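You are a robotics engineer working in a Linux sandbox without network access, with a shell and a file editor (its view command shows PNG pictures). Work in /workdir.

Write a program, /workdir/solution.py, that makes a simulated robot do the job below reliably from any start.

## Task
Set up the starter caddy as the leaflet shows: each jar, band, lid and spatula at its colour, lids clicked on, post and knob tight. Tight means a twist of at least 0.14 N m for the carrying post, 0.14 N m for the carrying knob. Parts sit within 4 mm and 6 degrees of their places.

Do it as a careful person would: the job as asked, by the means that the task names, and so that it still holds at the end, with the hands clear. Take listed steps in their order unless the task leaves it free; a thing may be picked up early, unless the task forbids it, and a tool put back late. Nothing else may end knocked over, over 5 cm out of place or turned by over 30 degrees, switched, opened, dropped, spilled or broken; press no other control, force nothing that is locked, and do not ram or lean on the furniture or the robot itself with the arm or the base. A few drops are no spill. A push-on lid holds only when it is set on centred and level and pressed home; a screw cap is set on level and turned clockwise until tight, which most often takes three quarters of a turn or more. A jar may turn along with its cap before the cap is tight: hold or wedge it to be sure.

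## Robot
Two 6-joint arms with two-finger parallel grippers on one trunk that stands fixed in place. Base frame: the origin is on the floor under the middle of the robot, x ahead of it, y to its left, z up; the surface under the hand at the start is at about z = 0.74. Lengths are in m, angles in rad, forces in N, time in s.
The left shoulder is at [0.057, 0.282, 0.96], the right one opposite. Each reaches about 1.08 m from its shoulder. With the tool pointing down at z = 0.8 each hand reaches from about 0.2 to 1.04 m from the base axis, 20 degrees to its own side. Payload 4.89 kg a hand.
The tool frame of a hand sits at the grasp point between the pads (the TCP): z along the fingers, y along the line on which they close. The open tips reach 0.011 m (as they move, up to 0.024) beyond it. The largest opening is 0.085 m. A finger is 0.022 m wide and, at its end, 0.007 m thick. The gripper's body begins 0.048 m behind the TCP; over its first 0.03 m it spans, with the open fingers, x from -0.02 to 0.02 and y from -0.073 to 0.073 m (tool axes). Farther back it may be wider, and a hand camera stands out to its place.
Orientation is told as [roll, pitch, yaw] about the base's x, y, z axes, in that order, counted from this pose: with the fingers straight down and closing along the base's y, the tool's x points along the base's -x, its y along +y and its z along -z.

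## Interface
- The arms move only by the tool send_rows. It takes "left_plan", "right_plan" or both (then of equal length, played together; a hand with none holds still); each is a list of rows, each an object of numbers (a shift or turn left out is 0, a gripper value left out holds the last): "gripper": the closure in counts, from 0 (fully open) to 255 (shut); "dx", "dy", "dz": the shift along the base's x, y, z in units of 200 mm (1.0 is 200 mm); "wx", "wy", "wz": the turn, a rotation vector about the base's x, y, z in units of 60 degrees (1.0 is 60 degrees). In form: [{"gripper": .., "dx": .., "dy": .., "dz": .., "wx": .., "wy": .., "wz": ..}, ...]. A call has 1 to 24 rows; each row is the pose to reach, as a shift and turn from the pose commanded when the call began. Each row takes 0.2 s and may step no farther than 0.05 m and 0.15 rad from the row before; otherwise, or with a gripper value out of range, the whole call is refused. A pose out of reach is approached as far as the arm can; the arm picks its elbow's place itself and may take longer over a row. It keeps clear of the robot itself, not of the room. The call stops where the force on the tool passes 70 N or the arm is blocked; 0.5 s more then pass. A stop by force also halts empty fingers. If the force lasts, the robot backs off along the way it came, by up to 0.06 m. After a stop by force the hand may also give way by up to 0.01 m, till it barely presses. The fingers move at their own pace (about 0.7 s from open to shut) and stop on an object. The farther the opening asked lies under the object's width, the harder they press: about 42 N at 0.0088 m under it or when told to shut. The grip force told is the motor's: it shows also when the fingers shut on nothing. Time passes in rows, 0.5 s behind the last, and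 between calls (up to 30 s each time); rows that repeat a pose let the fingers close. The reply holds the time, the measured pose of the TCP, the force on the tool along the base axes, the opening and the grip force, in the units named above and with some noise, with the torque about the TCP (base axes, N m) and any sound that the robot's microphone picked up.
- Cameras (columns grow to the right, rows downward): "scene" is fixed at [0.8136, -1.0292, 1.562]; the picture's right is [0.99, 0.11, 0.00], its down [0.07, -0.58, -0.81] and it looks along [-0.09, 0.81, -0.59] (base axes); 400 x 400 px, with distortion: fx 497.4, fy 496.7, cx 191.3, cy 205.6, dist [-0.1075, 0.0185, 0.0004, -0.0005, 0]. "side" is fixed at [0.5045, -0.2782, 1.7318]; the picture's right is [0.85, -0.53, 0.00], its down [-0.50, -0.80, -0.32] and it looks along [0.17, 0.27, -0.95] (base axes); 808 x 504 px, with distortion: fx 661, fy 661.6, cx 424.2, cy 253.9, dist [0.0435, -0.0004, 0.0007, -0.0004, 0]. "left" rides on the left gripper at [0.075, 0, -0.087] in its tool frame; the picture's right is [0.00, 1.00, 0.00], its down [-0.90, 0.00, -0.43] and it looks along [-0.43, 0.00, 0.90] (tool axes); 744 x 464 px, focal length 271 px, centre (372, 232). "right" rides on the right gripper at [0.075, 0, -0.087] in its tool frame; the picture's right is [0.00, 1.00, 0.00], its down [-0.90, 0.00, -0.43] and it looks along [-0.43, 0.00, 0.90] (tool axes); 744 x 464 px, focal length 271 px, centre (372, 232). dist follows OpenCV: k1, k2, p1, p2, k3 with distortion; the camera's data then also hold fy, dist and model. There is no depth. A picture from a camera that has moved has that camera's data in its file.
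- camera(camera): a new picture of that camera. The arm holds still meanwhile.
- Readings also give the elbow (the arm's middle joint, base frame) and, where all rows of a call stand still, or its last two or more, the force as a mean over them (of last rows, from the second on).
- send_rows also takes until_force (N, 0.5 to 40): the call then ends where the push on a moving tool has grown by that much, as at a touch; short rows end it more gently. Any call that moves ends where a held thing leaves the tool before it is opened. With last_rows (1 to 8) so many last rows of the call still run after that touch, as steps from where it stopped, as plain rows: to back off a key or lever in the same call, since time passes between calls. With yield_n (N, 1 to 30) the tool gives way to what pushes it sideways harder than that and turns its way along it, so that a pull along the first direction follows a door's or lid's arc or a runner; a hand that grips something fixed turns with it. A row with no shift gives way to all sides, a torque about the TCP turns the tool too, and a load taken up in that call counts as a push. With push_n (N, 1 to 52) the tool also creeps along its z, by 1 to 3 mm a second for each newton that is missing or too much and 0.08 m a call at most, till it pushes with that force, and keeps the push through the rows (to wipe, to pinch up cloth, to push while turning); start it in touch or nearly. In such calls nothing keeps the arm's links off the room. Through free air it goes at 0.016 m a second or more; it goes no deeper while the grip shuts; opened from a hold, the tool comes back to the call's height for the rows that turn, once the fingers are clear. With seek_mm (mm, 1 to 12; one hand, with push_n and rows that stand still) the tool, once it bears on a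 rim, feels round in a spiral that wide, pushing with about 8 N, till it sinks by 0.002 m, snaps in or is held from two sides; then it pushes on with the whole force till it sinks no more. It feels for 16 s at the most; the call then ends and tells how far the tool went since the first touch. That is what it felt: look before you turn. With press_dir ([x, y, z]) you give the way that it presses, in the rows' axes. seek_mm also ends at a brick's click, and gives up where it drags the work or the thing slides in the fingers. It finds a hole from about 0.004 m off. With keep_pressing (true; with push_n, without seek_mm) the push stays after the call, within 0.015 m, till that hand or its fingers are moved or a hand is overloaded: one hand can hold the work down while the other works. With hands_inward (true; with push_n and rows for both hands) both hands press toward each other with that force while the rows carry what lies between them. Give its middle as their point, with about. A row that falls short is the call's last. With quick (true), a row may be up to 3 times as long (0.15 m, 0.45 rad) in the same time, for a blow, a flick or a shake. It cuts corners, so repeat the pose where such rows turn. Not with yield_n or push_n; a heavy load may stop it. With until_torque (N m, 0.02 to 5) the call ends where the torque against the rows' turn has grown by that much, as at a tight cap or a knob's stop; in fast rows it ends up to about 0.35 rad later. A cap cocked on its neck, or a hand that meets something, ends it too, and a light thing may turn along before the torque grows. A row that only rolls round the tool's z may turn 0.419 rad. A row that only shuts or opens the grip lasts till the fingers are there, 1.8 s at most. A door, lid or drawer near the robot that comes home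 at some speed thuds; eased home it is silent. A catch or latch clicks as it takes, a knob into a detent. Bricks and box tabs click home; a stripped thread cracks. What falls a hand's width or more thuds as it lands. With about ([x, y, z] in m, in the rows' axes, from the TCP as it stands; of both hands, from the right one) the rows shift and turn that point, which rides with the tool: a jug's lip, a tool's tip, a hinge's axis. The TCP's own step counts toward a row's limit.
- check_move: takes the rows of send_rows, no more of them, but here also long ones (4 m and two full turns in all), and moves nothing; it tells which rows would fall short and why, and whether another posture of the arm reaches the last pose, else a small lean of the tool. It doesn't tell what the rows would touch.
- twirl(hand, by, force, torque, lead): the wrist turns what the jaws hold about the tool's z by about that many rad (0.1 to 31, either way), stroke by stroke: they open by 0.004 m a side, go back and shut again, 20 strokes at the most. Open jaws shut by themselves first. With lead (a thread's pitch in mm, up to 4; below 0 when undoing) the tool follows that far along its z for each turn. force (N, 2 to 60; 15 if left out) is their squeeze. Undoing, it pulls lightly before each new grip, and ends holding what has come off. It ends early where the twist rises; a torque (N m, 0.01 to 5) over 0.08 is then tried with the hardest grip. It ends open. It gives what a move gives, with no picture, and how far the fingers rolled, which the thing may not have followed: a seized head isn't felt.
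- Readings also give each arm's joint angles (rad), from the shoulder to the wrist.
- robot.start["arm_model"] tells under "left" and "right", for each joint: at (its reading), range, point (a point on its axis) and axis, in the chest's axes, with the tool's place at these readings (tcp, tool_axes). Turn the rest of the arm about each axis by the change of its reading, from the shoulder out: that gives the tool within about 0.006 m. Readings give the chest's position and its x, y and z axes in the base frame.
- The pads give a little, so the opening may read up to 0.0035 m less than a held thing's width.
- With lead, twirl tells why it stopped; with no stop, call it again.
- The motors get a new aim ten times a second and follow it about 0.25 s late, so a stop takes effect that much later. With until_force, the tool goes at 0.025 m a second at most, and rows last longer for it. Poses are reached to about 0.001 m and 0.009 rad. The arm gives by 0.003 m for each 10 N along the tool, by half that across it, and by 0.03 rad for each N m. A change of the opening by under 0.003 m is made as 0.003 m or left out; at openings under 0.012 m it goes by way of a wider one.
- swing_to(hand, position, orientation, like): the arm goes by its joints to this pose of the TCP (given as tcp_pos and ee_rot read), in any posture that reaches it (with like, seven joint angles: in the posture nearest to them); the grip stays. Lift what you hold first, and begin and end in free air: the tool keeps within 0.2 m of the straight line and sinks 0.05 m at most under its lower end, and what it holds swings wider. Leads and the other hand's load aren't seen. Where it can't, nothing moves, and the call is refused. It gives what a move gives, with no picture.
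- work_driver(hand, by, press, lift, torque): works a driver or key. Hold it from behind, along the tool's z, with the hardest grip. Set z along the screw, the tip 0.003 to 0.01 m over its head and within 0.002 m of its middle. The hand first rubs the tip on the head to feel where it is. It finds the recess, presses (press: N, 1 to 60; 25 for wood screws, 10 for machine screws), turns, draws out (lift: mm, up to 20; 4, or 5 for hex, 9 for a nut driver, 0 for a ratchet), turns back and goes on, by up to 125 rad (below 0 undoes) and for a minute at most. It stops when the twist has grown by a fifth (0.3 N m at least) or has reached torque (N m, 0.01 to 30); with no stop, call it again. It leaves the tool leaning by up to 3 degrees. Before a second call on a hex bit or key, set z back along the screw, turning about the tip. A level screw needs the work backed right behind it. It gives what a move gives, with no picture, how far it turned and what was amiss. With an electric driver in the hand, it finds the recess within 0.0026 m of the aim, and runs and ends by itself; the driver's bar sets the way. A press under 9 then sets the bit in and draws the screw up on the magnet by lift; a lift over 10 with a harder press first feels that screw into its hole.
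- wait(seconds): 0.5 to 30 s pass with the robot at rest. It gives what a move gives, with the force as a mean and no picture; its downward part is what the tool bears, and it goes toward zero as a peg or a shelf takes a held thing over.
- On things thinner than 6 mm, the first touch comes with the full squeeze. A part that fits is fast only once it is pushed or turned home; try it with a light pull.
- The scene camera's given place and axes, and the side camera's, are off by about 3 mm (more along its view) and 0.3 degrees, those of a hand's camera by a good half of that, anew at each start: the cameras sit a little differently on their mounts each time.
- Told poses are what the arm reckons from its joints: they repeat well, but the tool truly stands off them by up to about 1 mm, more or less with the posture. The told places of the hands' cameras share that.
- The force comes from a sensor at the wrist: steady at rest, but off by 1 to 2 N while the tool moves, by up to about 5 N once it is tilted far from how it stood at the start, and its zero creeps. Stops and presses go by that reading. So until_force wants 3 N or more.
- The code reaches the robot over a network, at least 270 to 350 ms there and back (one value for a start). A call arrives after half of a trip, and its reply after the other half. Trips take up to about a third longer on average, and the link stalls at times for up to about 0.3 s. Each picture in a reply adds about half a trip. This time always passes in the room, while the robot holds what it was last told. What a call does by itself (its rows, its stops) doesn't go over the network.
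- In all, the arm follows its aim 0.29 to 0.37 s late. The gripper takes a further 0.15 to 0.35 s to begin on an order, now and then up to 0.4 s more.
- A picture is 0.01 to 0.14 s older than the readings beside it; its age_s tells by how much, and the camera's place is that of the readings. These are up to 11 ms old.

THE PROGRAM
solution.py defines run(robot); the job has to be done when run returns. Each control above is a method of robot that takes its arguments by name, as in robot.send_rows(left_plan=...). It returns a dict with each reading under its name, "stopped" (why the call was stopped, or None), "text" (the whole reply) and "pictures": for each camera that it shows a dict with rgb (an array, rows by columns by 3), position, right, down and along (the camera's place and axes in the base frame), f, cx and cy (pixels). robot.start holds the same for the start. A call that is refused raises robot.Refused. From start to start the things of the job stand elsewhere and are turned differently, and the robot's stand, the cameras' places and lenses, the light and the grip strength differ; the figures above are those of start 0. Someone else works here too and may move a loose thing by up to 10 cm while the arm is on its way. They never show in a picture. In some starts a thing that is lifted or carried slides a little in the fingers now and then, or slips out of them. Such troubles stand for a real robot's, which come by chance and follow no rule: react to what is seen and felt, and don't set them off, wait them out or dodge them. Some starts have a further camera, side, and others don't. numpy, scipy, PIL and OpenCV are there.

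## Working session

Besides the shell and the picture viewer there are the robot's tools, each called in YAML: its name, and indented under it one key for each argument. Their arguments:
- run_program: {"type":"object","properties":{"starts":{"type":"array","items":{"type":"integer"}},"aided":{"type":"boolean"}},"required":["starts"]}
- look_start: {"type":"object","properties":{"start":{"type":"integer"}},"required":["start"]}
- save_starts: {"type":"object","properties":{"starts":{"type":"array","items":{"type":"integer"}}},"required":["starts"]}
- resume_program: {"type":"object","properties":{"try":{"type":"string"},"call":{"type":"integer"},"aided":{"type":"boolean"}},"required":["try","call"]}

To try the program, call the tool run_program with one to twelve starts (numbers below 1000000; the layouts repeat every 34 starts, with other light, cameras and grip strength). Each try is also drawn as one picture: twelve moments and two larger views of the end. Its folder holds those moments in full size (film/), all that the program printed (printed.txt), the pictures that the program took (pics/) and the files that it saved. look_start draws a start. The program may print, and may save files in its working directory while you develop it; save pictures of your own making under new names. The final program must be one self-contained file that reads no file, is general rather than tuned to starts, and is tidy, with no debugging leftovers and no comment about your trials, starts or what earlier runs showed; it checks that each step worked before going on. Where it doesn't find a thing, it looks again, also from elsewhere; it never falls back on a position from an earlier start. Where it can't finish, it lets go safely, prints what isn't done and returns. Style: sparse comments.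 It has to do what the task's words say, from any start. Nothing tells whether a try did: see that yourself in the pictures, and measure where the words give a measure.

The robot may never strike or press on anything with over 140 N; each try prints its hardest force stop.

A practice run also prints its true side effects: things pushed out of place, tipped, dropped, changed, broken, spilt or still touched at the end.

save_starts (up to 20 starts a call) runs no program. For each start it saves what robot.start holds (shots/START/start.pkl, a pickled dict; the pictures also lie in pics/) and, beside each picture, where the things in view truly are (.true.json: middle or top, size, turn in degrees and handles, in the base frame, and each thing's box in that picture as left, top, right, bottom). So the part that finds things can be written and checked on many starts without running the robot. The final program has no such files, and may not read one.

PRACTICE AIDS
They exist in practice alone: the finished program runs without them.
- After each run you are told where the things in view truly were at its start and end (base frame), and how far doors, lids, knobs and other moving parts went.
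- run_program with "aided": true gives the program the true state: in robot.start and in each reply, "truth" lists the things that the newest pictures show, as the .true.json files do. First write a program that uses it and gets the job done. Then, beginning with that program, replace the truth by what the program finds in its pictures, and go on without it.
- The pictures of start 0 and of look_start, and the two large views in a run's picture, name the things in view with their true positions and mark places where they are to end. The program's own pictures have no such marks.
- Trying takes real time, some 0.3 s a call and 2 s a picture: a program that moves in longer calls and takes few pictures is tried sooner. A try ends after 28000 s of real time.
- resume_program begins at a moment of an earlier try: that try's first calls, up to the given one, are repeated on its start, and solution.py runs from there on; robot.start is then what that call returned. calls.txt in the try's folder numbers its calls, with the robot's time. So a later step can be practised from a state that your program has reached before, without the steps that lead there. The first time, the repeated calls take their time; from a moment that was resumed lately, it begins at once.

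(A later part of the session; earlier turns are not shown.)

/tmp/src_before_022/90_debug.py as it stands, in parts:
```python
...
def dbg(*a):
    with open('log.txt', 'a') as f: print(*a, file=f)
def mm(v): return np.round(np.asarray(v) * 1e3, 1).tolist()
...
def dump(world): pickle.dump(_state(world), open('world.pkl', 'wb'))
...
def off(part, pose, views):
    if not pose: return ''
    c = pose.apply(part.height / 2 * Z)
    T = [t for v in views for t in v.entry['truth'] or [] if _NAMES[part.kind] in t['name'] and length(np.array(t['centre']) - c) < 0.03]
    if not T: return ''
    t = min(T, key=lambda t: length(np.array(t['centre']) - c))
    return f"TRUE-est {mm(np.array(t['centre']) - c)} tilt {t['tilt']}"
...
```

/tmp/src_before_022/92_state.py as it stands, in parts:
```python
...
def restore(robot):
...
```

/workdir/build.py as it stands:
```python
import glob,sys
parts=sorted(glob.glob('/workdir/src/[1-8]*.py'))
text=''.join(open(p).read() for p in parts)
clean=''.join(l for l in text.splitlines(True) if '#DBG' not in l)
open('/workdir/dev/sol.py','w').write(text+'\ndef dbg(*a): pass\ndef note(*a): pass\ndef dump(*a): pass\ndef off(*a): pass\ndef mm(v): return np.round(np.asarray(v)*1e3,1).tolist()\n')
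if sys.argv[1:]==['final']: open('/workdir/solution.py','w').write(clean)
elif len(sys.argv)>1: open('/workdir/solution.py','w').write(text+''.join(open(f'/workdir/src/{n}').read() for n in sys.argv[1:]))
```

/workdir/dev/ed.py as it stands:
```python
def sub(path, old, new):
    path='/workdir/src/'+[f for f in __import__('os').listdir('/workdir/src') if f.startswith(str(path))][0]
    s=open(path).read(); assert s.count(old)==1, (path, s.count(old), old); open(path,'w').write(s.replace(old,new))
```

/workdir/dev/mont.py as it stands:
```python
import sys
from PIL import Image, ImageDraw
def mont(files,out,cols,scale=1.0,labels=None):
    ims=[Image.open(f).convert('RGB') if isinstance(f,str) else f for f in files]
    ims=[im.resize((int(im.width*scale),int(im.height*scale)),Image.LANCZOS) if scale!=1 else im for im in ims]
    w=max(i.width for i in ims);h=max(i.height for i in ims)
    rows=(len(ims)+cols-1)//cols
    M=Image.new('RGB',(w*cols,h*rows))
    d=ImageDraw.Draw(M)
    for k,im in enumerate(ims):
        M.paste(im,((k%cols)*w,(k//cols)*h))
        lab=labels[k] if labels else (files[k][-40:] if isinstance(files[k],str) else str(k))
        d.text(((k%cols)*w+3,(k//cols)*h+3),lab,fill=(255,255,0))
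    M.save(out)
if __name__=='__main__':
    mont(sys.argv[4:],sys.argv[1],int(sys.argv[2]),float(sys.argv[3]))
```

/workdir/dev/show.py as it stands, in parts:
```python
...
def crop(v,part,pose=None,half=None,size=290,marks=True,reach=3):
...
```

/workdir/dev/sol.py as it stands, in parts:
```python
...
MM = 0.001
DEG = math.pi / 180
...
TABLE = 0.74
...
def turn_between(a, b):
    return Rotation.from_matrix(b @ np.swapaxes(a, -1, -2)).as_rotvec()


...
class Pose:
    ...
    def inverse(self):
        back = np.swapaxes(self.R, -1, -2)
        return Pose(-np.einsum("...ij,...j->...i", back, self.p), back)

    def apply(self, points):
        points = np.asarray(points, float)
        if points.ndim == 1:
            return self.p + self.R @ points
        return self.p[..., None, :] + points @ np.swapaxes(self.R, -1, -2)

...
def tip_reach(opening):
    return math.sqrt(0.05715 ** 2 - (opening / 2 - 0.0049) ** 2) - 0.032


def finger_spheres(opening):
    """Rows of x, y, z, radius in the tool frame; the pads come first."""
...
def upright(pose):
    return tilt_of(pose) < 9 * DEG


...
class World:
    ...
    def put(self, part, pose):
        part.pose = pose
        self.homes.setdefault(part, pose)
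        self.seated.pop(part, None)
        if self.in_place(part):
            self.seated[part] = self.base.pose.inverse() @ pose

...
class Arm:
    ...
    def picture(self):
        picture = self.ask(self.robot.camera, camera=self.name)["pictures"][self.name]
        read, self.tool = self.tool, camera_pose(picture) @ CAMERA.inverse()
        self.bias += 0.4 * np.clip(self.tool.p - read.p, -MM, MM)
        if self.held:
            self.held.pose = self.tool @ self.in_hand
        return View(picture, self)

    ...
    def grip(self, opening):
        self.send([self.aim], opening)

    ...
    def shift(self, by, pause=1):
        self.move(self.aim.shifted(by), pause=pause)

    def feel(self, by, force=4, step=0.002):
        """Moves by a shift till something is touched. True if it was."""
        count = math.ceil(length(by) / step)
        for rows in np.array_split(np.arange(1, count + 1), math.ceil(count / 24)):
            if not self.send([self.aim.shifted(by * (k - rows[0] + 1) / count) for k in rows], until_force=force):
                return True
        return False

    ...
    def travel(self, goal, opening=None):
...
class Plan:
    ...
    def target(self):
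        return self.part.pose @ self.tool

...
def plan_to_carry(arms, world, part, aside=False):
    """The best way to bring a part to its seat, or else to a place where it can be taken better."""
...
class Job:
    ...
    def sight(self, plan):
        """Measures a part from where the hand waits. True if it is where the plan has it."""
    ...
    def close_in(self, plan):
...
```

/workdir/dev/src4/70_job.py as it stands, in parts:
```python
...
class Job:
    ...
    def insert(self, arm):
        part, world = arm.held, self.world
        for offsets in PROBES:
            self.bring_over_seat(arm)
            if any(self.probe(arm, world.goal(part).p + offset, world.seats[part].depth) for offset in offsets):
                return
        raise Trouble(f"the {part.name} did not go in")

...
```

```bash
cd /workdir; ls runs/023_start144 runs/023_start144/film; awk '$2>1490 && $2<1565' runs/023_start144/calls.txt; cat dev/resume.py src/91_exp.py src/92_state.py
```

```text
runs/023_start144:
calls.txt
film
film.png
log.pkl
log.txt
pics
printed.txt
solution.py
world.pkl

runs/023_start144/film:
00_0s.png
01_28s.png
02_98s.png
03_138s.png
04_254s.png
05_330s.png
06_567s.png
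07_700s.png
08_972s.png
09_1205s.png
10_1564s.png
11_1661s.png
616 1491.7 s send_rows
617 1492.0 s camera
618 1501.7 s send_rows
619 1502.1 s camera
620 1503.8 s send_rows
621 1504.2 s camera
622 1506.7 s send_rows
623 1509.8 s send_rows
624 1511.2 s send_rows
625 1512.5 s send_rows
626 1514.2 s send_rows
627 1515.7 s send_rows
628 1518.0 s send_rows
629 1521.0 s send_rows
630 1521.3 s camera
631 1524.7 s send_rows
632 1525.0 s camera
633 1528.4 s send_rows
634 1528.8 s camera
635 1535.5 s send_rows
636 1535.8 s camera
637 1539.2 s send_rows
638 1539.5 s camera
639 1550.2 s send_rows
640 1552.9 s send_rows
641 1553.2 s camera
642 1555.0 s send_rows
643 1555.3 s camera
644 1557.9 s send_rows
645 1561.5 s send_rows
646 1562.8 s send_rows
647 1564.2 s send_rows
"""python dev/resume.py RUN k : writes src/92_state.py with the world at picture k and prints the call number"""
import sys,pickle,glob,numpy as np
sys.path.insert(0,'/workdir/dev')
from runlog import *
r=Run(sys.argv[1]); k=int(sys.argv[2]); e=r.L[k]; D=dict(e['world'])
if 'boxes' not in D:
    W=r.world(k); W.fence_off([r.view(j) for j in range(14)]); D['boxes']=[(q.pose.p,q.pose.R,q.solids) for q in W.scenery if q.kind!='leaflet']
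def plain(x):
    if isinstance(x,dict): return {a:plain(b) for a,b in x.items()}
    if isinstance(x,(list,tuple)): return [plain(a) for a in x]
    if isinstance(x,(np.ndarray,np.generic)): return x.tolist()
    return x
homes=pickle.load(open(r.d+'/world.pkl','rb'))['parts']
S=plain(dict(D,homes=homes,mounts=r.mounts,whites={n:np.median(a.whites,0) for n,a in r.arms.items() if a.whites},held=e['held'],in_hand=e['in_hand'],arm=e['arm']))
open('/workdir/src/92_state.py','w').write(f'''

STATE = {S!r}
START = {plain({k:v for k,v in pickle.load(open('/workdir/shots/%d/start.pkl'%(int(r.d.split('start')[1])%34),'rb')).items() if k in ('arm_model','chest position')})!r}
def restore(robot):
    class Robot:
        def __getattr__(self, n): return getattr(robot, n)
    fake = Robot(); fake.start = dict(START, **robot.wait(seconds=0.5)); fake.start['pictures'] = {{n: robot.camera(camera=n)['pictures'][n] for n in ('left', 'right')}}
    job = Job(fake); W = job.world; W.named = {{p.name: p for p in [W.base, W.rack] + W.parts}}
    for n, q in STATE['homes'].items():
        if n not in ('base', 'rack'): W.homes[W.named[n]] = Pose(*q)
    for n, q in STATE['parts'].items(): W.named[n].pose = Pose(*q)
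    for n in STATE['seated']: W.put(W.named[n], W.named[n].pose); job.fast.add(W.named[n])
    for q in STATE['scenery']: W.scenery.append(make_leaflet()); W.scenery[-1].pose = Pose(*q)
    for p, R, so in STATE['boxes']: W.scenery.append(Part('box', None, so, [])); W.scenery[-1].pose = Pose(p, R)
    for arm in job.arms:
        arm.mount = np.array(STATE['mounts'][arm.name]); arm.whites = [np.array(STATE['whites'].get(arm.name, (190, 190, 190)))] * 5
        if STATE['held'] and arm.name == STATE['arm']: arm.held, arm.in_hand, arm.held_width = W.named[STATE['held']], Pose(*STATE['in_hand']), arm.opening
    return job
''')
calls=[l.split()[0] for l in open(r.d+'/calls.txt') if 'camera' in l]
print('call',calls[k+len(calls)-len(r.L)],e['tag'])


def run(robot):
    job = Job(robot); np.set_printoptions(precision=2, suppress=True, linewidth=200)
    for arm in job.arms[1:]:
        c = arm.from_camera.inverse(); dbg('start', c.p * 1e3, c.R[:, 0] * 1e3, c.R[:, 2] * 1e3)
        for p, yaw, lean in (((0.54, -0.136, 1.02), 0, 0), ((0.54, -0.136, 1.02), 60, 0), ((0.54, -0.136, 1.02), 130, 0), ((0.54, -0.136, 1.02), 0, 0), ((0.54, -0.136, 1.02), -70, 0), ((0.54, -0.136, 1.02), -130, 0), ((0.54, -0.136, 1.02), 0, 0), ((0.75, -0.136, 1.05), 0, 0), ((0.5, -0.3, 1.1), 0, 0), ((0.5, -0.3, 1.1), 0, 30)):
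            arm.move(Pose(p, pointing(yaw * DEG, lean * DEG)))
            for k in range(2):
                r = robot.camera(camera=arm.name); c = arm.tool.inverse() @ camera_pose(r['pictures'][arm.name])
                dbg(yaw, lean, c.p * 1e3, c.R[:, 0] * 1e3, c.R[:, 2] * 1e3, 'world', arm.tool.R @ (c.p - (0.075, 0, -0.087)) * 1e3, mm(arm.tool.p))
                arm.read(robot.wait(seconds=0.5))
    dbg(list(r), r['text'], {k: v for k, v in r['pictures'][arm.name].items() if k != 'rgb'})


STATE = {'parts': {'base': [[0.6341402699461871, -0.02457761676040733, 0.74], [[0.7511583916325895, 0.6601220119644101, 0.0], [-0.6601220119644103, 0.7511583916325897, 0.0], [0.0, 0.0, 0.9999999999999998]]], 'rack': [[0.8339562122451211, -0.24681726916794497, 0.74], [[0.7121641974953502, 0.7020129313665129, 0.0], [-0.7020129313665129, 0.7121641974953502, 0.0], [0.0, 0.0, 1.0]]], 'post': [[0.6341402699461871, -0.02457761676040733, 0.7677499999999999], [[0.7511583916325895, 0.6601220119644101, 0.0], [-0.6601220119644103, 0.7511583916325897, 0.0], [0.0, 0.0, 0.9999999999999998]]], 'knob': [[0.6341402699461871, -0.02457761676040733, 0.8933], [[0.7511583916325895, 0.6601220119644101, 0.0], [-0.6601220119644103, 0.7511583916325897, 0.0], [0.0, 0.0, 0.9999999999999998]]], 'blue jar': [[0.6439730650253114, -0.08913236980719662, 0.75], [[0.7511583916325895, 0.6601220119644101, 0.0], [-0.6601220119644103, 0.7511583916325897, 0.0], [0.0, 0.0, 0.9999999999999998]]], 'green jar': [[0.5688572258620525, -0.02312016861075558, 0.75], [[0.7511583916325895, 0.6601220119644101, 0.0], [-0.6601220119644103, 0.7511583916325897, 0.0], [0.0, 0.0, 0.9999999999999998]]], 'yellow jar': [[0.6994233140303218, -0.02603506491005908, 0.75], [[0.7511583916325895, 0.6601220119644101, 0.0], [-0.6601220119644103, 0.7511583916325897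, 0.0], [0.0, 0.0, 0.9999999999999998]]], 'red jar': [[0.6243074748670628, 0.039977136286381956, 0.75], [[0.7511583916325895, 0.6601220119644101, 0.0], [-0.6601220119644103, 0.7511583916325897, 0.0], [0.0, 0.0, 0.9999999999999998]]], 'blue band': [[0.6439730650253114, -0.08913236980719662, 0.79], [[0.7511583916325895, 0.6601220119644101, 0.0], [-0.6601220119644103, 0.7511583916325897, 0.0], [0.0, 0.0, 0.9999999999999998]]], 'green band': [[0.5688572258620525, -0.02312016861075558, 0.79], [[0.7511583916325895, 0.6601220119644101, 0.0], [-0.6601220119644103, 0.7511583916325897, 0.0], [0.0, 0.0, 0.9999999999999998]]], 'yellow band': [[0.6994233140303218, -0.02603506491005908, 0.79], [[0.7511583916325895, 0.6601220119644101, 0.0], [-0.6601220119644103, 0.7511583916325897, 0.0], [0.0, 0.0, 0.9999999999999998]]], 'red band': [[0.6243074748670628, 0.039977136286381956, 0.79], [[0.7511583916325895, 0.6601220119644101, 0.0], [-0.6601220119644103, 0.7511583916325897, 0.0], [0.0, 0.0, 0.9999999999999998]]], 'blue lid': [[0.6439730650253114, -0.08913236980719662, 0.8163], [[0.7511583916325895, 0.6601220119644101, 0.0], [-0.6601220119644103, 0.7511583916325897, 0.0], [0.0, 0.0, 0.9999999999999998]]], 'green lid': [[0.5688572258620525, -0.02312016861075558, 0.8163], [[0.7511583916325895, 0.6601220119644101, 0.0], [-0.6601220119644103, 0.7511583916325897, 0.0], [0.0, 0.0, 0.9999999999999998]]], 'yellow lid': [[0.6994233140303218, -0.02603506491005908, 0.8163], [[0.7511583916325895, 0.6601220119644101, 0.0], [-0.6601220119644103, 0.7511583916325897, 0.0], [0.0, 0.0, 0.9999999999999998]]], 'red lid': [[0.6243074748670628, 0.039977136286381956, 0.8163], [[0.7511583916325895, 0.6601220119644101, 0.0], [-0.6601220119644103, 0.7511583916325897, 0.0], [0.0, 0.0, 0.9999999999999998]]], 'blue spatula':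 [[0.6837844597818385, -0.12411883644131037, 0.746], [[0.7511583916325895, 0.6601220119644101, 0.0], [-0.6601220119644103, 0.7511583916325897, 0.0], [0.0, 0.0, 0.9999999999999998]]], 'green spatula': [[0.5290458311055252, 0.011866298023358167, 0.746], [[0.7511583916325895, 0.6601220119644101, 0.0], [-0.6601220119644103, 0.7511583916325897, 0.0], [0.0, 0.0, 0.9999999999999998]]], 'yellow spatula': [[0.739234708786849, -0.06102153154417283, 0.746], [[0.7511583916325895, 0.6601220119644101, 0.0], [-0.6601220119644103, 0.7511583916325897, 0.0], [0.0, 0.0, 0.9999999999999998]]], 'red spatula': [[0.5844960801105357, 0.07496360292049571, 0.746], [[0.7511583916325895, 0.6601220119644101, 0.0], [-0.6601220119644103, 0.7511583916325897, 0.0], [0.0, 0.0, 0.9999999999999998]]], 'pen': [[0.6750678346879805, 0.02199420352081323, 0.746], [[0.7511583916325895, 0.6601220119644101, 0.0], [-0.6601220119644103, 0.7511583916325897, 0.0], [0.0, 0.0, 0.9999999999999998]]], 'thermometer': [[0.9402160115226328, -0.08344973570174558, 0.7399607098940818], [[0.1820884007462345, 0.11399698957006643, 0.9766516782776964], [-0.02140984916694414, 0.9934809582037695, -0.11196965680562133], [-0.9830490489656797, -0.0005215893807280125, 0.18334201720334184]]]}, 'scenery': [[[0.8261389526118583, 0.2063823759216461, 0.8712028486733424], [[0.7149945536002138, 0.34956501123611855, -0.6054643600093429], [-0.6991300224722371, 0.3574972768001069, -0.6192034469852997], [0.0, 0.8660254037844386, 0.4999999999999999]]], [[1.260178575522965, -0.21258920559463612, 0.8712028486733424], [[0.6657787867757737, 0.37307459276911986, -0.6461841496891841], [-0.7461491855382397, 0.3328893933878869, -0.5765813426486033], [0.0, 0.8660254037844386, 0.4999999999999999]]]], 'seated': ['post', 'knob', 'blue jar', 'green jar', 'yellow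 jar', 'red jar', 'blue band', 'green band', 'yellow band', 'red band', 'blue lid', 'green lid', 'yellow lid', 'red lid', 'blue spatula', 'green spatula', 'yellow spatula', 'red spatula', 'pen'], 'boxes': [[[1.495964323159289, 0.4247636291025143, 0.74], [[0.7121641974953502, 0.7020129313665129, 0.0], [-0.7020129313665129, 0.7121641974953502, 0.0], [0.0, 0.0, 1.0]], [[[1.5, 0.5], 0, 1.5]]], [[0.9089954649379011, -0.3986089614063918, 0.74], [[0.7121641974953502, 0.7020129313665129, 0.0], [-0.7020129313665129, 0.7121641974953502, 0.0], [0.0, 0.0, 1.0]], [[[0.1, 0.1445779170609564], 0, 0.07]]], [[0.9646172090812143, -0.2223424011823914, 0.74], [[1.0, 0.0, 0.0], [0.0, 1.0, 0.0], [0.0, 0.0, 1.0]], [[0.026, 0, 0.04]]]], 'homes': {'base': [[0.6341402699461871, -0.02457761676040733, 0.74], [[0.7511583916325895, 0.6601220119644101, 0.0], [-0.6601220119644103, 0.7511583916325897, 0.0], [0.0, 0.0, 0.9999999999999998]]], 'rack': [[0.8339562122451211, -0.24681726916794497, 0.74], [[0.7121641974953502, 0.7020129313665129, 0.0], [-0.7020129313665129, 0.7121641974953502, 0.0], [0.0, 0.0, 1.0]]], 'post': [[0.9240366321295383, -0.15573412336668216, 0.746], [[0.7121641974953505, 0.7020129313665132, 0.0], [-0.7020129313665132, 0.7121641974953505, 0.0], [0.0, 0.0, 1.0]]], 'knob': [[0.7832540754805182, 0.07575850880578759, 0.74], [[1.0, 0.0, 0.0], [0.0, 1.0, 0.0], [0.0, 0.0, 1.0]]], 'blue jar': [[0.5538200681974242, 0.15435860460645254, 0.74], [[1.0, 0.0, 0.0], [0.0, 1.0, 0.0], [0.0, 0.0, 1.0]]], 'green jar': [[0.48546475518864546, 0.08736927023427304, 0.74], [[1.0, 0.0, 0.0], [0.0, 1.0, 0.0], [0.0, 0.0, 1.0]]], 'yellow jar': [[0.6809070516971312, 0.1666941371094238, 0.74], [[1.0, 0.0, 0.0], [0.0, 1.0, 0.0], [0.0, 0.0, 1.0]]], 'red jar': [[0.45908439166185805, -0.10640324084835788, 0.74], [[1.0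, 0.0, 0.0], [0.0, 1.0, 0.0], [0.0, 0.0, 1.0]]], 'blue band': [[0.7960177693380892, -0.1633446199266215, 0.74], [[1.0, 0.0, 0.0], [0.0, 1.0, 0.0], [0.0, 0.0, 1.0]]], 'green band': [[0.8571425695680926, -0.012468985533616347, 0.74], [[1.0, 0.0, 0.0], [0.0, 1.0, 0.0], [0.0, 0.0, 1.0]]], 'yellow band': [[0.6440156525742089, -0.27005439628528455, 0.74], [[1.0, 0.0, 0.0], [0.0, 1.0, 0.0], [0.0, 0.0, 1.0]]], 'red band': [[0.703398673348651, -0.20240018193171258, 0.74], [[1.0, 0.0, 0.0], [0.0, 1.0, 0.0], [0.0, 0.0, 1.0]]], 'blue lid': [[0.41818715593289996, 0.1323743102851841, 0.74], [[1.0, 0.0, 0.0], [0.0, 1.0, 0.0], [0.0, 0.0, 1.0]]], 'green lid': [[0.3285950617590944, 0.02813409937221077, 0.74], [[1.0, 0.0, 0.0], [0.0, 1.0, 0.0], [0.0, 0.0, 1.0]]], 'yellow lid': [[0.4580927232075314, 0.22210911681230586, 0.74], [[1.0, 0.0, 0.0], [0.0, 1.0, 0.0], [0.0, 0.0, 1.0]]], 'red lid': [[0.549036611474288, 0.3098828714948931, 0.74], [[1.0, 0.0, 0.0], [0.0, 1.0, 0.0], [0.0, 0.0, 1.0]]], 'blue spatula': [[0.8308796479464042, -0.24945173692907927, 0.746], [[0.7121641974953505, 0.7020129313665132, 0.0], [-0.7020129313665132, 0.7121641974953505, 0.0], [0.0, 0.0, 1.0]]], 'green spatula': [[0.7423128340689354, -0.33916374035584124, 0.746], [[0.7121641974953505, 0.7020129313665132, 0.0], [-0.7020129313665132, 0.7121641974953505, 0.0], [0.0, 0.0, 1.0]]], 'yellow spatula': [[0.8903137709894402, -0.18965203333776606, 0.746], [[0.7121641974953505, 0.7020129313665132, 0.0], [-0.7020129313665132, 0.7121641974953505, 0.0], [0.0, 0.0, 1.0]]], 'red spatula': [[0.8013446230107041, -0.279150564805397, 0.746], [[0.7121641974953505, 0.7020129313665132, 0.0], [-0.7020129313665132, 0.7121641974953505, 0.0], [0.0, 0.0, 1.0]]], 'pen': [[0.7715640213780239, -0.30884142882252263, 0.746], [[0.7121641974953505, 0.7020129313665132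, 0.0], [-0.7020129313665132, 0.7121641974953505, 0.0], [0.0, 0.0, 1.0]]], 'thermometer': [[0.9402160115226328, -0.08344973570174558, 0.7399607098940818], [[0.1820884007462345, 0.11399698957006643, 0.9766516782776964], [-0.02140984916694414, 0.9934809582037695, -0.11196965680562133], [-0.9830490489656797, -0.0005215893807280125, 0.18334201720334184]]]}, 'mounts': {'right': [0.0007, 0.002, -0.0033, 0.001, 0.0013, 0.0004], 'left': [-0.0001, -0.0002, 0.0018, 0.0009, 0.0012, 0.0007]}, 'whites': {}, 'held': None, 'in_hand': None, 'arm': 'right'}
START = {'chest position': [0.0, -0.0001, 0.96], 'arm_model': {'left': {'at': [-0.0288, 0.13806, 0.0, 1.74725, 1.88513, 1.57062, -0.03002], 'range': [[-2.96706, 2.96706], [-1.65806, 1.95477], [0.0, 0.0], [0.03491, 2.86234], [-1.15192, 4.76475], [-2.96706, 2.96706], [-3.05433, 3.05433]], 'point': [[0.06, 0.42, 0.0], [0.064, 0.2821, 0.0], [0.064, 0.2821, 0.0], [0.1187, 0.4147, 0.421], [0.4913, 0.4254, 0.2997], [0.495, 0.2985, 0.2997], [0.5949, 0.3013, 0.1997]], 'axis': [[0.0, 0.0, -1.0], [-0.0288, 0.9996, 0.0], [0.0, 0.0, 0.0], [-0.0288, 0.9996, 0.0], [0.0288, -0.9996, 0.0], [0.9996, 0.0288, -0.0001], [0.0001, 0.0002, 1.0]], 'slides': [False, False, False, False, False, False, False], 'tcp': [0.5949, 0.3013, 0.0576], 'tool_axes': [[-1.0, 0.0013, 0.0001], [0.0013, 1.0, -0.0002], [-0.0001, -0.0002, -1.0]]}, 'right': {'at': [0.26599, 0.11065, 0.0, 1.61652, 1.72718, 1.57045, 0.26599], 'range': [[-2.96706, 2.96706], [-1.65806, 1.95477], [0.0, 0.0], [0.03491, 2.86234], [-1.15192, 4.76475], [-2.96706, 2.96706], [-3.05433, 3.05433]], 'point': [[0.06, -0.42, 0.0], [0.0237, -0.2869, 0.0], [0.0237, -0.2869, 0.0], [0.1034, -0.4009, 0.4224], [0.477, -0.2991, 0.3614], [0.4436, -0.1766, 0.3614], [0.5401, -0.1503, 0.2614]], 'axis': [[0.0, 0.0, 1.0], [-0.2629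, 0.9648, 0.0], [0.0, 0.0, 0.0], [-0.2629, 0.9648, 0.0], [0.2629, -0.9648, 0.0], [-0.9648, -0.2629, -0.0002], [0.0001, 0.0003, -1.0]], 'slides': [False, False, False, False, False, False, False], 'tcp': [0.5401, -0.1502, 0.1193], 'tool_axes': [[-1.0, -0.0001, -0.0001], [-0.0001, 1.0, 0.0003], [0.0001, 0.0003, -1.0]]}}}
def restore(robot):
    class Robot:
        def __getattr__(self, n): return getattr(robot, n)
    fake = Robot(); fake.start = dict(START, **robot.wait(seconds=0.5)); fake.start['pictures'] = {n: robot.camera(camera=n)['pictures'][n] for n in ('left', 'right')}
    job = Job(fake); W = job.world; W.named = {p.name: p for p in [W.base, W.rack] + W.parts}
    for n, q in STATE['homes'].items():
        if n not in ('base', 'rack'): W.homes[W.named[n]] = Pose(*q)
    for n, q in STATE['parts'].items(): W.named[n].pose = Pose(*q)
    for n in STATE['seated']: W.put(W.named[n], W.named[n].pose); job.fast.add(W.named[n])
    for q in STATE['scenery']: W.scenery.append(make_leaflet()); W.scenery[-1].pose = Pose(*q)
    for p, R, so in STATE['boxes']: W.scenery.append(Part('box', None, so, [])); W.scenery[-1].pose = Pose(p, R)
    for arm in job.arms:
        arm.mount = np.array(STATE['mounts'][arm.name]); arm.whites = [np.array(STATE['whites'].get(arm.name, (190, 190, 190)))] * 5
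        if STATE['held'] and arm.name == STATE['arm']: arm.held, arm.in_hand, arm.held_width = W.named[STATE['held']], Pose(*STATE['in_hand']), arm.opening
    return job
```

```bash
cd /workdir
python dev/resume.py 023_start144 135; cat > src/91_exp.py <<'E'


def run(robot):
    job = restore(robot); W = job.world; part = W.thermometer; np.set_printoptions(precision=2, suppress=True, linewidth=200)
    W.put(part, part.pose)
    plan = plan_to_carry(job.arms, W, part); arm = plan.arm
    dbg('plan', plan.hold.height, plan.lean / DEG, plan.opening, plan.target.R[2], mm(plan.tool.inverse().apply(plan.hold.height * Z)), 'reach', tip_reach(0.005))
    arm.travel(plan.approach, plan.opening); job.sight(plan)
    job.close_in(plan)
    v = arm.picture(); dbg('at', mm(arm.tool.p - plan.target.p), arm.reply['right_wrist_force'], off(part, part.pose, [v]), mm(arm.opening), turn_between(plan.target.R, arm.tool.R) / DEG)
    t = arm.feel(-0.012 * Z, 4, MM)
    f = finger_spheres(arm.opening); low = (arm.tool.apply(f[:, :3])[:, 2] - f[:, 3]).min() - TABLE
    dbg('touch', t, mm(arm.tool.p - plan.target.p), arm.reply['right_wrist_force'], 'lowest sphere', mm(low))
    arm.picture()
    arm.grip(0); dbg('grip', mm(arm.opening), mm(arm.tool.p - plan.target.p), arm.reply['right_wrist_force'])
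    arm.picture()
    arm.shift(0.02 * Z); arm.picture(); dbg('lift', mm(arm.opening))
    pickle.dump(_LOG, open('log.pkl', 'wb'))
E
python build.py 90_debug.py 92_state.py 91_exp.py
```

```text
call 621 sight2 thermometer
```

resume_program:
  try: "023_start144"
  call: 621
  aided: true

```text
start 144: the program ran to its end; ended at 1539 s after 22 calls; force stops 0; side effects: caddy probe is still touched; picture: runs/024_start144/film.png
truly, at the start (base frame, m): caddy base middle [0.611, -0.041, 0.76], turned -135.0 degrees; rye starter jar middle [0.411, 0.04, 0.779], turned 18.0 degrees; level band middle [0.752, -0.162, 0.746], turned -142.0 degrees; jar spatula middle [0.831, -0.223, 0.812], turned -42.0 degrees; wheat starter jar middle [0.703, 0.138, 0.779], turned -2.0 degrees; level band middle [0.668, -0.242, 0.746], turned -51.0 degrees; jar spatula middle [0.916, -0.13, 0.812], turned -42.0 degrees; spelt starter jar middle [0.486, 0.101, 0.779], turned -33.0 degrees; level band middle [0.827, 0.01, 0.746], turned 161.0 degrees; jar spatula middle [0.774, -0.285, 0.812], turned -42.0 degrees; barley starter jar middle [0.58, 0.165, 0.779], turned -34.0 degrees; level band middle [0.781, -0.073, 0.746], turned -53.0 degrees; jar spatula middle [0.859, -0.192, 0.812], turned -42.0 degrees; long thermometer middle [1.028, -0.04, 0.75], turned 47.0 degrees; marker pen middle [0.802, -0.254, 0.81], turned -42.0 degrees; jar lid middle [0.592, 0.308, 0.748], turned -100.0 degrees
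truly, at the end (base frame, m): caddy base middle [0.611, -0.042, 0.76], turned -135.0 degrees; rye starter jar middle [0.676, -0.036, 0.789], turned 68.0 degrees; level band middle [0.676, -0.036, 0.796], turned 168.0 degrees; jar spatula middle [0.713, 0.001, 0.812], turned 46.0 degrees; wheat starter jar middle [0.605, -0.107, 0.789], turned -43.0 degrees; level band middle [0.605, -0.106, 0.796], turned -101.0 degrees; jar spatula middle [0.567, -0.145, 0.812], turned 45.0 degrees; spelt starter jar middle [0.616, 0.023, 0.789], turned -56.0 degrees; level band middle [0.616, 0.023, 0.796], turned 141.0 degrees; jar spatula middle [0.654, 0.06, 0.812], turned 45.0 degrees; barley starter jar middle [0.546, -0.048, 0.789], turned -54.0 degrees; level band middle [0.546, -0.047, 0.796], turned -78.0 degrees; jar spatula middle [0.508, -0.085, 0.812], turned 44.0 degrees; long thermometer middle [1.028, -0.04, 0.77], turned 46.0 degrees; marker pen middle [0.654, -0.085, 0.81], turned -42.0 degrees; jar lid middle [0.676, -0.036, 0.824], turned -130.0 degrees
```

```bash
cd /workdir; cat runs/024_start144/log.txt | cut -c1-250; python - <<'E'
import sys;sys.path.insert(0,'/workdir/dev')
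from PIL import Image
import glob
from show import mont
F=sorted(glob.glob('/workdir/runs/024_start144/pics/*right.png'),key=lambda f:int(f.split('/')[-1].split('_')[0]))[-4:]
mont([Image.open(f).convert('RGB').crop((292,130,452,330)).resize((400,500),Image.LANCZOS) for f in F],'/tmp/a.png',4)
E
```

```text
plan 0.078 101.25 0.023 [-0.33  0.49 -0.81] [2.0, 0.0, 25.1] reach 0.025099584061532357
  sight 0 0.6 0.7 [-0.6, 0.6, 0.0] tilt [700.8, -694.8]
at [0.0, 1.0, -0.6] [0.1, -1.8, -1.7] TRUE-est [-0.1, -0.8, -0.3] tilt 81 23.9 [ 0.19 -0.13 -0.09]
touch True [0.1, 0.9, -3.3] [0.8, -2.1, -1.0] lowest sphere 0.6
grip 4.9 [0.1, 1.0, -3.1] [0.4, -1.4, -0.8]
lift 4.9
```

View /tmp/a.png

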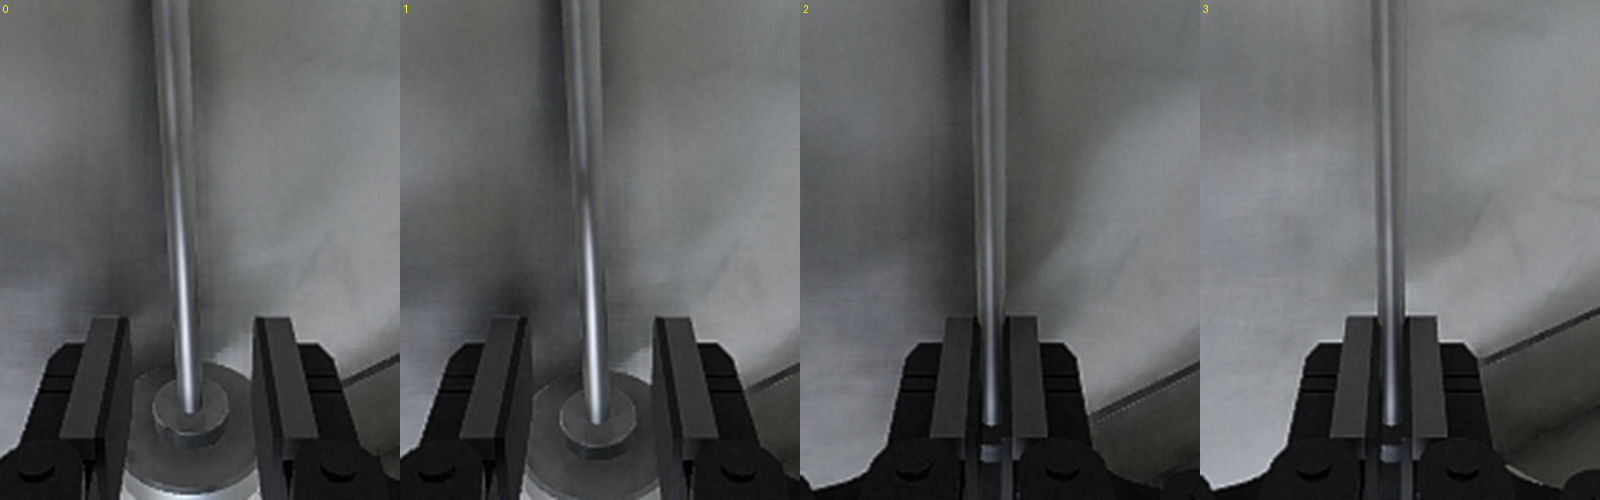

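```bash
cd /workdir; python - <<'E'
import sys; sys.path.insert(0,'dev')
from ed import sub
sub(70,'''        self.close_in(plan)
        arm.grip(max(0, hold.width - 0.01))
''','''        self.close_in(plan)
        if not upright(part.pose) and plan.tool.inverse().apply(hold.height * Z)[2] > tip_reach(hold.width) - 0.003:
            # The tips barely reach past the part, so they go on till one of them meets the table.
            arm.feel(0.005 * arm.aim.R[:, 2], 4, MM)
        arm.grip(max(0, hold.width - 0.01))
''')
E
F='grep -v "cand\|^found\|  base"'
echo == 153; grep -v "cand\|^found\|  base" runs/023_start153/log.txt | sed -n '/^thermometer/,$p' | grep -v "confirm [^ty]\|locate" | cut -c1-170 | head -90
```

```text
== 153
thermometer t 1377 left lean 79 w 36.0 54.0 cost 5.4 HALFWAY
  sight 114 0.69 0.71 [-0.1, -0.0, 0.0] tilt [476.9, 863.9]
  gripped 35.6 32.1 [0.6, -0.4, -0.7]
  hold 116 0.79 [-0.1, 0.9, -0.0] 0.5 
  hold 117 0.86 [0.1, 0.1, 0.2] 0.1 
  probe [0.0, 0.0] [0.2, 0.3] 4 True height -0.3 of 0.0 [0.6, 0.5] [-1.6, 0.4, 0.8]
  close [118, 119, 120, 121, 122] 0.78 [539.3, 305.4, 741.4] 81 
thermometer t 1474 left lean 45 w 36.0 54.0 cost 3.0 
  sight 123 0.83 0.7 [-0.5, 0.4, 0.0] tilt [355.8, 920.5]
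  gripped 35.1 38.6 [-0.0, -0.0, 0.3]
  hold 125 0.78 [0.4, -0.6, 0.0] 0.4 
  hold 126 0.78 [0.1, 0.0, 0.1] 0.1 
  swing 9.1 
  hold 127 0.59 [1.8, -0.4, 1.6] 0.2 
  swing 13.0 
TROUBLE the thermometer cannot be set down as it is held
  hold 128 0.55 [-0.1, 0.5, -0.1] 0.1 
  probe [0.0, 0.0] [-0.0, -0.4] 4 True height 0.2 of 0.0 [0.3, -0.4] [-1.7, 0.6, 0.3]
  close [129, 130, 131, 132, 133] 0.78 [540.0, 308.8, 741.4] 81 
thermometer t 1567 left lean 45 w 36.0 54.0 cost 3.0 
  sight 134 0.84 0.61 [0.1, 0.4, 0.0] tilt [362.0, 918.1]
  gripped 35.1 31.1 [-0.0, -0.0, 0.3]
  hold 136 0.75 [0.8, -0.2, 0.1] 0.2 
  hold 137 0.87 [0.2, -0.2, 0.1] 0.0 
  swing 10.6 
  hold 138 0.64 [-0.1, -0.2, -0.2] 0.5 
  swing 13.1 
TROUBLE the thermometer cannot be set down as it is held
  hold 139 0.55 [-0.7, 0.0, 3.0] 0.1 
  probe [0.0, 0.0] [-0.2, 0.2] 4 True height -2.8 of 0.0 [0.1, 0.4] [-1.9, 1.0, 1.0]
  close [140, 141, 142, 143, 144] 0.78 [539.8, 310.4, 741.4] 81 
thermometer t 1652 left lean 45 w 36.0 54.0 cost 3.0 
  sight 145 0.82 0.63 [0.2, 0.4, 0.0] tilt [370.6, 914.6]
  gripped 35.1 30.7 [0.0, 0.4, -0.1]
  hold 147 0.72 [0.6, -0.0, 0.1] 0.1 
  hold 148 0.89 [0.1, -0.0, 0.1] 0.0 
  swing 10.7 
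  hold 149 0.64 [-0.3, -0.3, -0.3] 0.2 
  swing 13.0 
TROUBLE the thermometer cannot be set down as it is held
  hold 150 0.61 [-1.1, 0.2, 4.0] 0.2 
  probe [0.0, 0.0] [0.2, -0.1] 4 True height -2.9 of 0.0 [0.3, 0.0] [-1.3, 0.9, 0.4]
  close [151, 152, 153, 154, 155] 0.77 [540.5, 311.5, 741.4] 81 
thermometer t 1740 left lean 45 w 36.0 54.0 cost 3.0 
  sight 156 0.82 0.67 [-0.9, 0.8, 0.0] tilt [387.8, 907.5]
  gripped 35.1 31.3 [-0.4, 0.0, 1.1]
  hold 158 0.76 [0.6, -1.2, 0.0] 0.7 
  hold 159 0.86 [0.2, -0.1, 0.1] 0.1 
  swing 10.7 
  hold 160 0.67 [-0.1, -0.3, -0.2] 0.3 
  swing 13.3 
TROUBLE the thermometer cannot be set down as it is held
  hold 161 0.56 [-0.3, -0.5, 3.0] 0.3 
  probe [0.0, 0.0] [0.4, 0.3] 4 True height -2.0 of 0.0 [0.2, 0.4] [-1.7, 0.6, 0.0]
  close [162, 163, 164, 165, 166] 0.78 [539.7, 313.8, 741.4] 81 
thermometer t 1830 left lean 45 w 36.0 54.0 cost 3.0 
  sight 167 0.84 0.65 [-0.6, 0.5, 0.0] tilt [390.6, 906.2]
  gripped 35.1 38.4 [0.3, 0.3, 0.3]
  hold 169 0.76 [0.5, -1.1, 0.0] 0.6 
  hold 170 0.85 [0.1, -0.1, 0.0] 0.0 
  swing 11.2 
  hold 171 0.66 [-0.1, -0.3, -0.1] 0.5 
  swing 13.1 
TROUBLE the thermometer cannot be set down as it is held
  hold 172 0.57 [-0.5, 0.6, 2.6] 0.4 
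  probe [0.0, 0.0] [0.2, -0.2] 4 True height -2.1 of 0.0 [0.4, 0.1] [-0.8, 1.0, 0.4]
  close [173, 174, 175, 176, 177] 0.76 [539.6, 315.7, 741.4] 81 
thermometer t 1925 left lean 45 w 36.0 54.0 cost 3.0 
  sight 178 0.85 0.67 [-0.4, 0.2, 0.0] tilt [408.0, 898.5]
  gripped 35.1 31.5 [-0.0, 0.2, -0.2]
  hold 180 0.72 [0.4, -0.2, 0.1] 0.2 
  hold 181 0.87 [0.2, -0.2, 0.1] 0.0 
  swing 10.5 
  hold 182 0.66 [-0.2, -0.1, -0.2] 0.1 
  swing 13.0 
TROUBLE the thermometer cannot be set down as it is held
  hold 183 0.61 [-0.7, 0.0, 3.0] 0.0 
  probe [0.0, 0.0] [0.3, -0.2] 4 True height -2.2 of 0.0 [-0.2, -0.6] [-1.7, 1.6, 0.8]
  close [184, 185, 186, 187, 188] 0.78 [539.3, 316.8, 741.4] 81 
thermometer t 2019 left lean 45 w 36.0 54.0 cost 3.0 
  sight 189 0.79 0.69 [-0.9, 0.5, 0.0] tilt [427.0, 889.7]
  gripped 35.1 31.1 [-0.2, -0.1, -0.1]
  hold 191 0.76 [0.1, -1.0, 0.0] 0.6 
  hold 192 0.8 [0.2, 0.0, 0.0] 0.1 
  swing 11.2 
  hold 193 0.7 [3.2, -0.1, 1.0] 0.1 
  swing -11.6 
  hold 194 0.6 [-0.2, -0.3, -0.1] 0.3 
  swing 0.7 
  probe [0.0, 0.0] [-0.3, -0.2] 4 True height -2.4 of 22.0 [-0.5, -0.6] [-2.4, 1.6, 0.6]
```

```bash
cd /workdir; g() { grep -v "cand\|^found\|  base" runs/$1/log.txt | grep -B$3 -A$4 "$2" | cut -c1-190; echo; }; g 023_start139 "yellow lid was not" 4 8; g 023_start136 "fell short" 5 5; g 023_start143 "cannot be set" 7 14; g 023_start165 "askew" 2 10; grep "confirm red spat" runs/023_start165/log.txt
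```

```text
  confirm green lid 75 0.86 0.85 [-0.3, -0.2, -1.0] [8.4, -0.6] mid [-0.0, -0.3]  
yellow lid t 1025 right lean 0 w 55.0 73.0 cost 1.7 
  sight 76 0.88 0.8 [-0.7, -1.8, 0.0] tilt [0.0, 0.0]
  gripped 45.5 0.1 [0.4, -0.0, -0.5]
TROUBLE the yellow lid was not between the fingers
  locate yellow lid [478.7, 248.9, 755.0] [77, 78, 79] 0.85 [429.3, 200.8, 740.0]
  close [77, 78, 79, 80, 81] 0.89 [429.5, 200.8, 740.0] 0 
yellow lid t 1066 right lean 0 w 55.0 73.0 cost 1.7 
  sight 82 0.89 0.83 [1.0, 0.2, 0.0] tilt [0.0, 0.0]
  gripped 54.8 22.4 [0.0, -0.0, 0.1]
  hold 83 0.81 [-0.3, 0.2, 0.1] 0.0 
  hold 84 0.84 [0.0, -0.1, 0.1] 0.0 
  probe [0.0, 0.0] [0.0, 0.1] 4 True height -0.1 of 11.7 [0.0, 0.3] [0.4, -0.1, 0.5]

  confirm blue jar 36 0.72 0.5 [0.1, -0.4, -0.0] [2.5, -7.9] mid [0.6, -0.4]  
green jar t 581 right lean 15 w 48.0 66.0 cost 0.6 
  sight 37 0.78 0.86 [0.4, -0.3, 0.0] tilt [0.0, 0.0]
  gripped 47.6 22.8 [0.1, 0.2, -0.4]
  hold 38 0.87 [-0.1, -0.2, 0.0] 0.0 
TROUBLE the right arm fell short: out of reach
  hold 39 0.0 [-0.0, -0.0, -0.0] 0.0 
  probe [0.0, 0.0] [0.2, 0.3] 4 True height 2.5 of 0.0 [-0.1, 0.6] [-1.0, 0.1, -1.4]
  locate green jar [464.0, 43.1, 755.0] [40, 41, 42] 0.76 [504.8, 47.8, 765.7]
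  close [40, 41, 42, 43, 44] 0.77 [505.0, 48.1, 765.3] 87 
green jar t 650 left lean 49 w 48.0 66.0 cost 3.1 

  sight 120 0.81 0.67 [0.9, -1.1, 0.0] tilt [-870.6, 464.8]
  gripped 36.0 35.3 [1.0, -0.0, 0.3]
  hold 122 0.68 [0.5, 1.8, 0.1] 1.0 
  hold 123 0.81 [0.1, 0.7, 0.0] 0.4 
  swing 10.4 
  hold 124 0.67 [2.0, 0.1, 1.7] 0.0 
  swing 12.3 
TROUBLE the thermometer cannot be set down as it is held
  hold 125 0.55 [-0.2, -3.0, -0.2] 1.7 
  probe [0.0, 0.0] [-0.0, -0.2] 4 True height -1.4 of 0.0 [-0.4, -0.3] [0.9, 0.0, 0.3]
  locate thermometer [696.1, -195.8, 755.0] [126, 127, 128] 0.77 [741.2, -222.0, 741.4]
  close [126, 127, 128, 129, 130] 0.8 [741.1, -221.4, 741.4] 81 
thermometer t 1534 right lean 45 w 36.0 54.0 cost 3.2 
  sight 131 0.81 0.66 [-0.1, 0.6, 0.0] tilt [-877.4, 451.7]
  gripped 35.1 41.3 [0.0, 0.0, 0.3]
  hold 133 0.67 [0.4, 1.8, 0.1] 1.0 
  hold 134 0.81 [0.1, 0.6, -0.0] 0.3 
  swing 0.3 
  probe [0.0, 0.0] [0.0, 0.5] 4 True height 0.3 of 22.0 [-0.2, 0.3] [0.3, 0.1, 1.5]
  prop [-0.8, 0.6, 0.3] [7.6, 0.4, 104.9] [-1.4, -0.8, 1.0]
  confirm thermometer 135 0.81 0.77 [0.2, -0.2, 0.2] [-56.4, -55.0] mid [3.4, 0.7]  
  confirm knob 136 0.79 0.67 [-0.1, -0.0, -0.0] [-3.6, -0.2] mid [0.1, -0.1]  

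  confirm yellow spatula 120 0.87 0.78 [0.2, 0.1, -0.6] [-0.2, 4.1] mid [0.2, 0.3] 0 
  confirm red spatula 120 0.86 0.81 [0.3, 0.4, -1.0] [2.6, -7.5] mid [0.4, -0.3] -5 
TROUBLE the red spatula stands askew
  confirm pen 120 0.74 0.83 [-0.4, 0.0, 0.3] [0.1, -4.9] mid [-0.4, -0.2]  
  confirm thermometer 120 0.9 0.71 [0.9, 0.2, -0.2] [10.9, -86.3] mid [0.4, -3.9]  
red spatula t 1469 right lean 0 w 6.0 24.0 cost 0.0 
  sight 124 0.64 0.61 [-0.1, -0.6, -0.0] tilt [4.3, -10.4]
  gripped 6.1 34.4 [-0.3, 0.3, 0.9]
  hold 126 0.81 [-1.0, -0.3, -0.0] 0.1 
  hold 127 0.84 [-0.0, 0.2, -0.0] 0.3 
  probe [0.0, 0.0] [-0.3, -0.1] 4 True height -1.0 of 22.0 [0.1, 0.0] [-1.2, 0.8, 0.9]
  confirm red spatula 128 0.57 0.5 [0.1, 0.2, -0.0] [-0.3, 1.5] mid [0.1, 0.3] 1 
  confirm knob 129 0.82 0.63 [0.5, -0.4, -0.4] [-5.4, -5.1] mid [0.3, -0.6]  

  confirm red spatula 108 0.87 0.7 [0.5, 0.2, -0.1] [1.5, -1.1] mid [0.6, -0.1] -1 
  confirm red spatula 120 0.86 0.81 [0.3, 0.4, -1.0] [2.6, -7.5] mid [0.4, -0.3] -5 
  confirm red spatula 128 0.57 0.5 [0.1, 0.2, -0.0] [-0.3, 1.5] mid [0.1, 0.3] 1 
  confirm red spatula 129 0.83 0.79 [-0.3, 0.7, -1.1] [3.5, -6.0] mid [-0.0, 0.3] -1 
```

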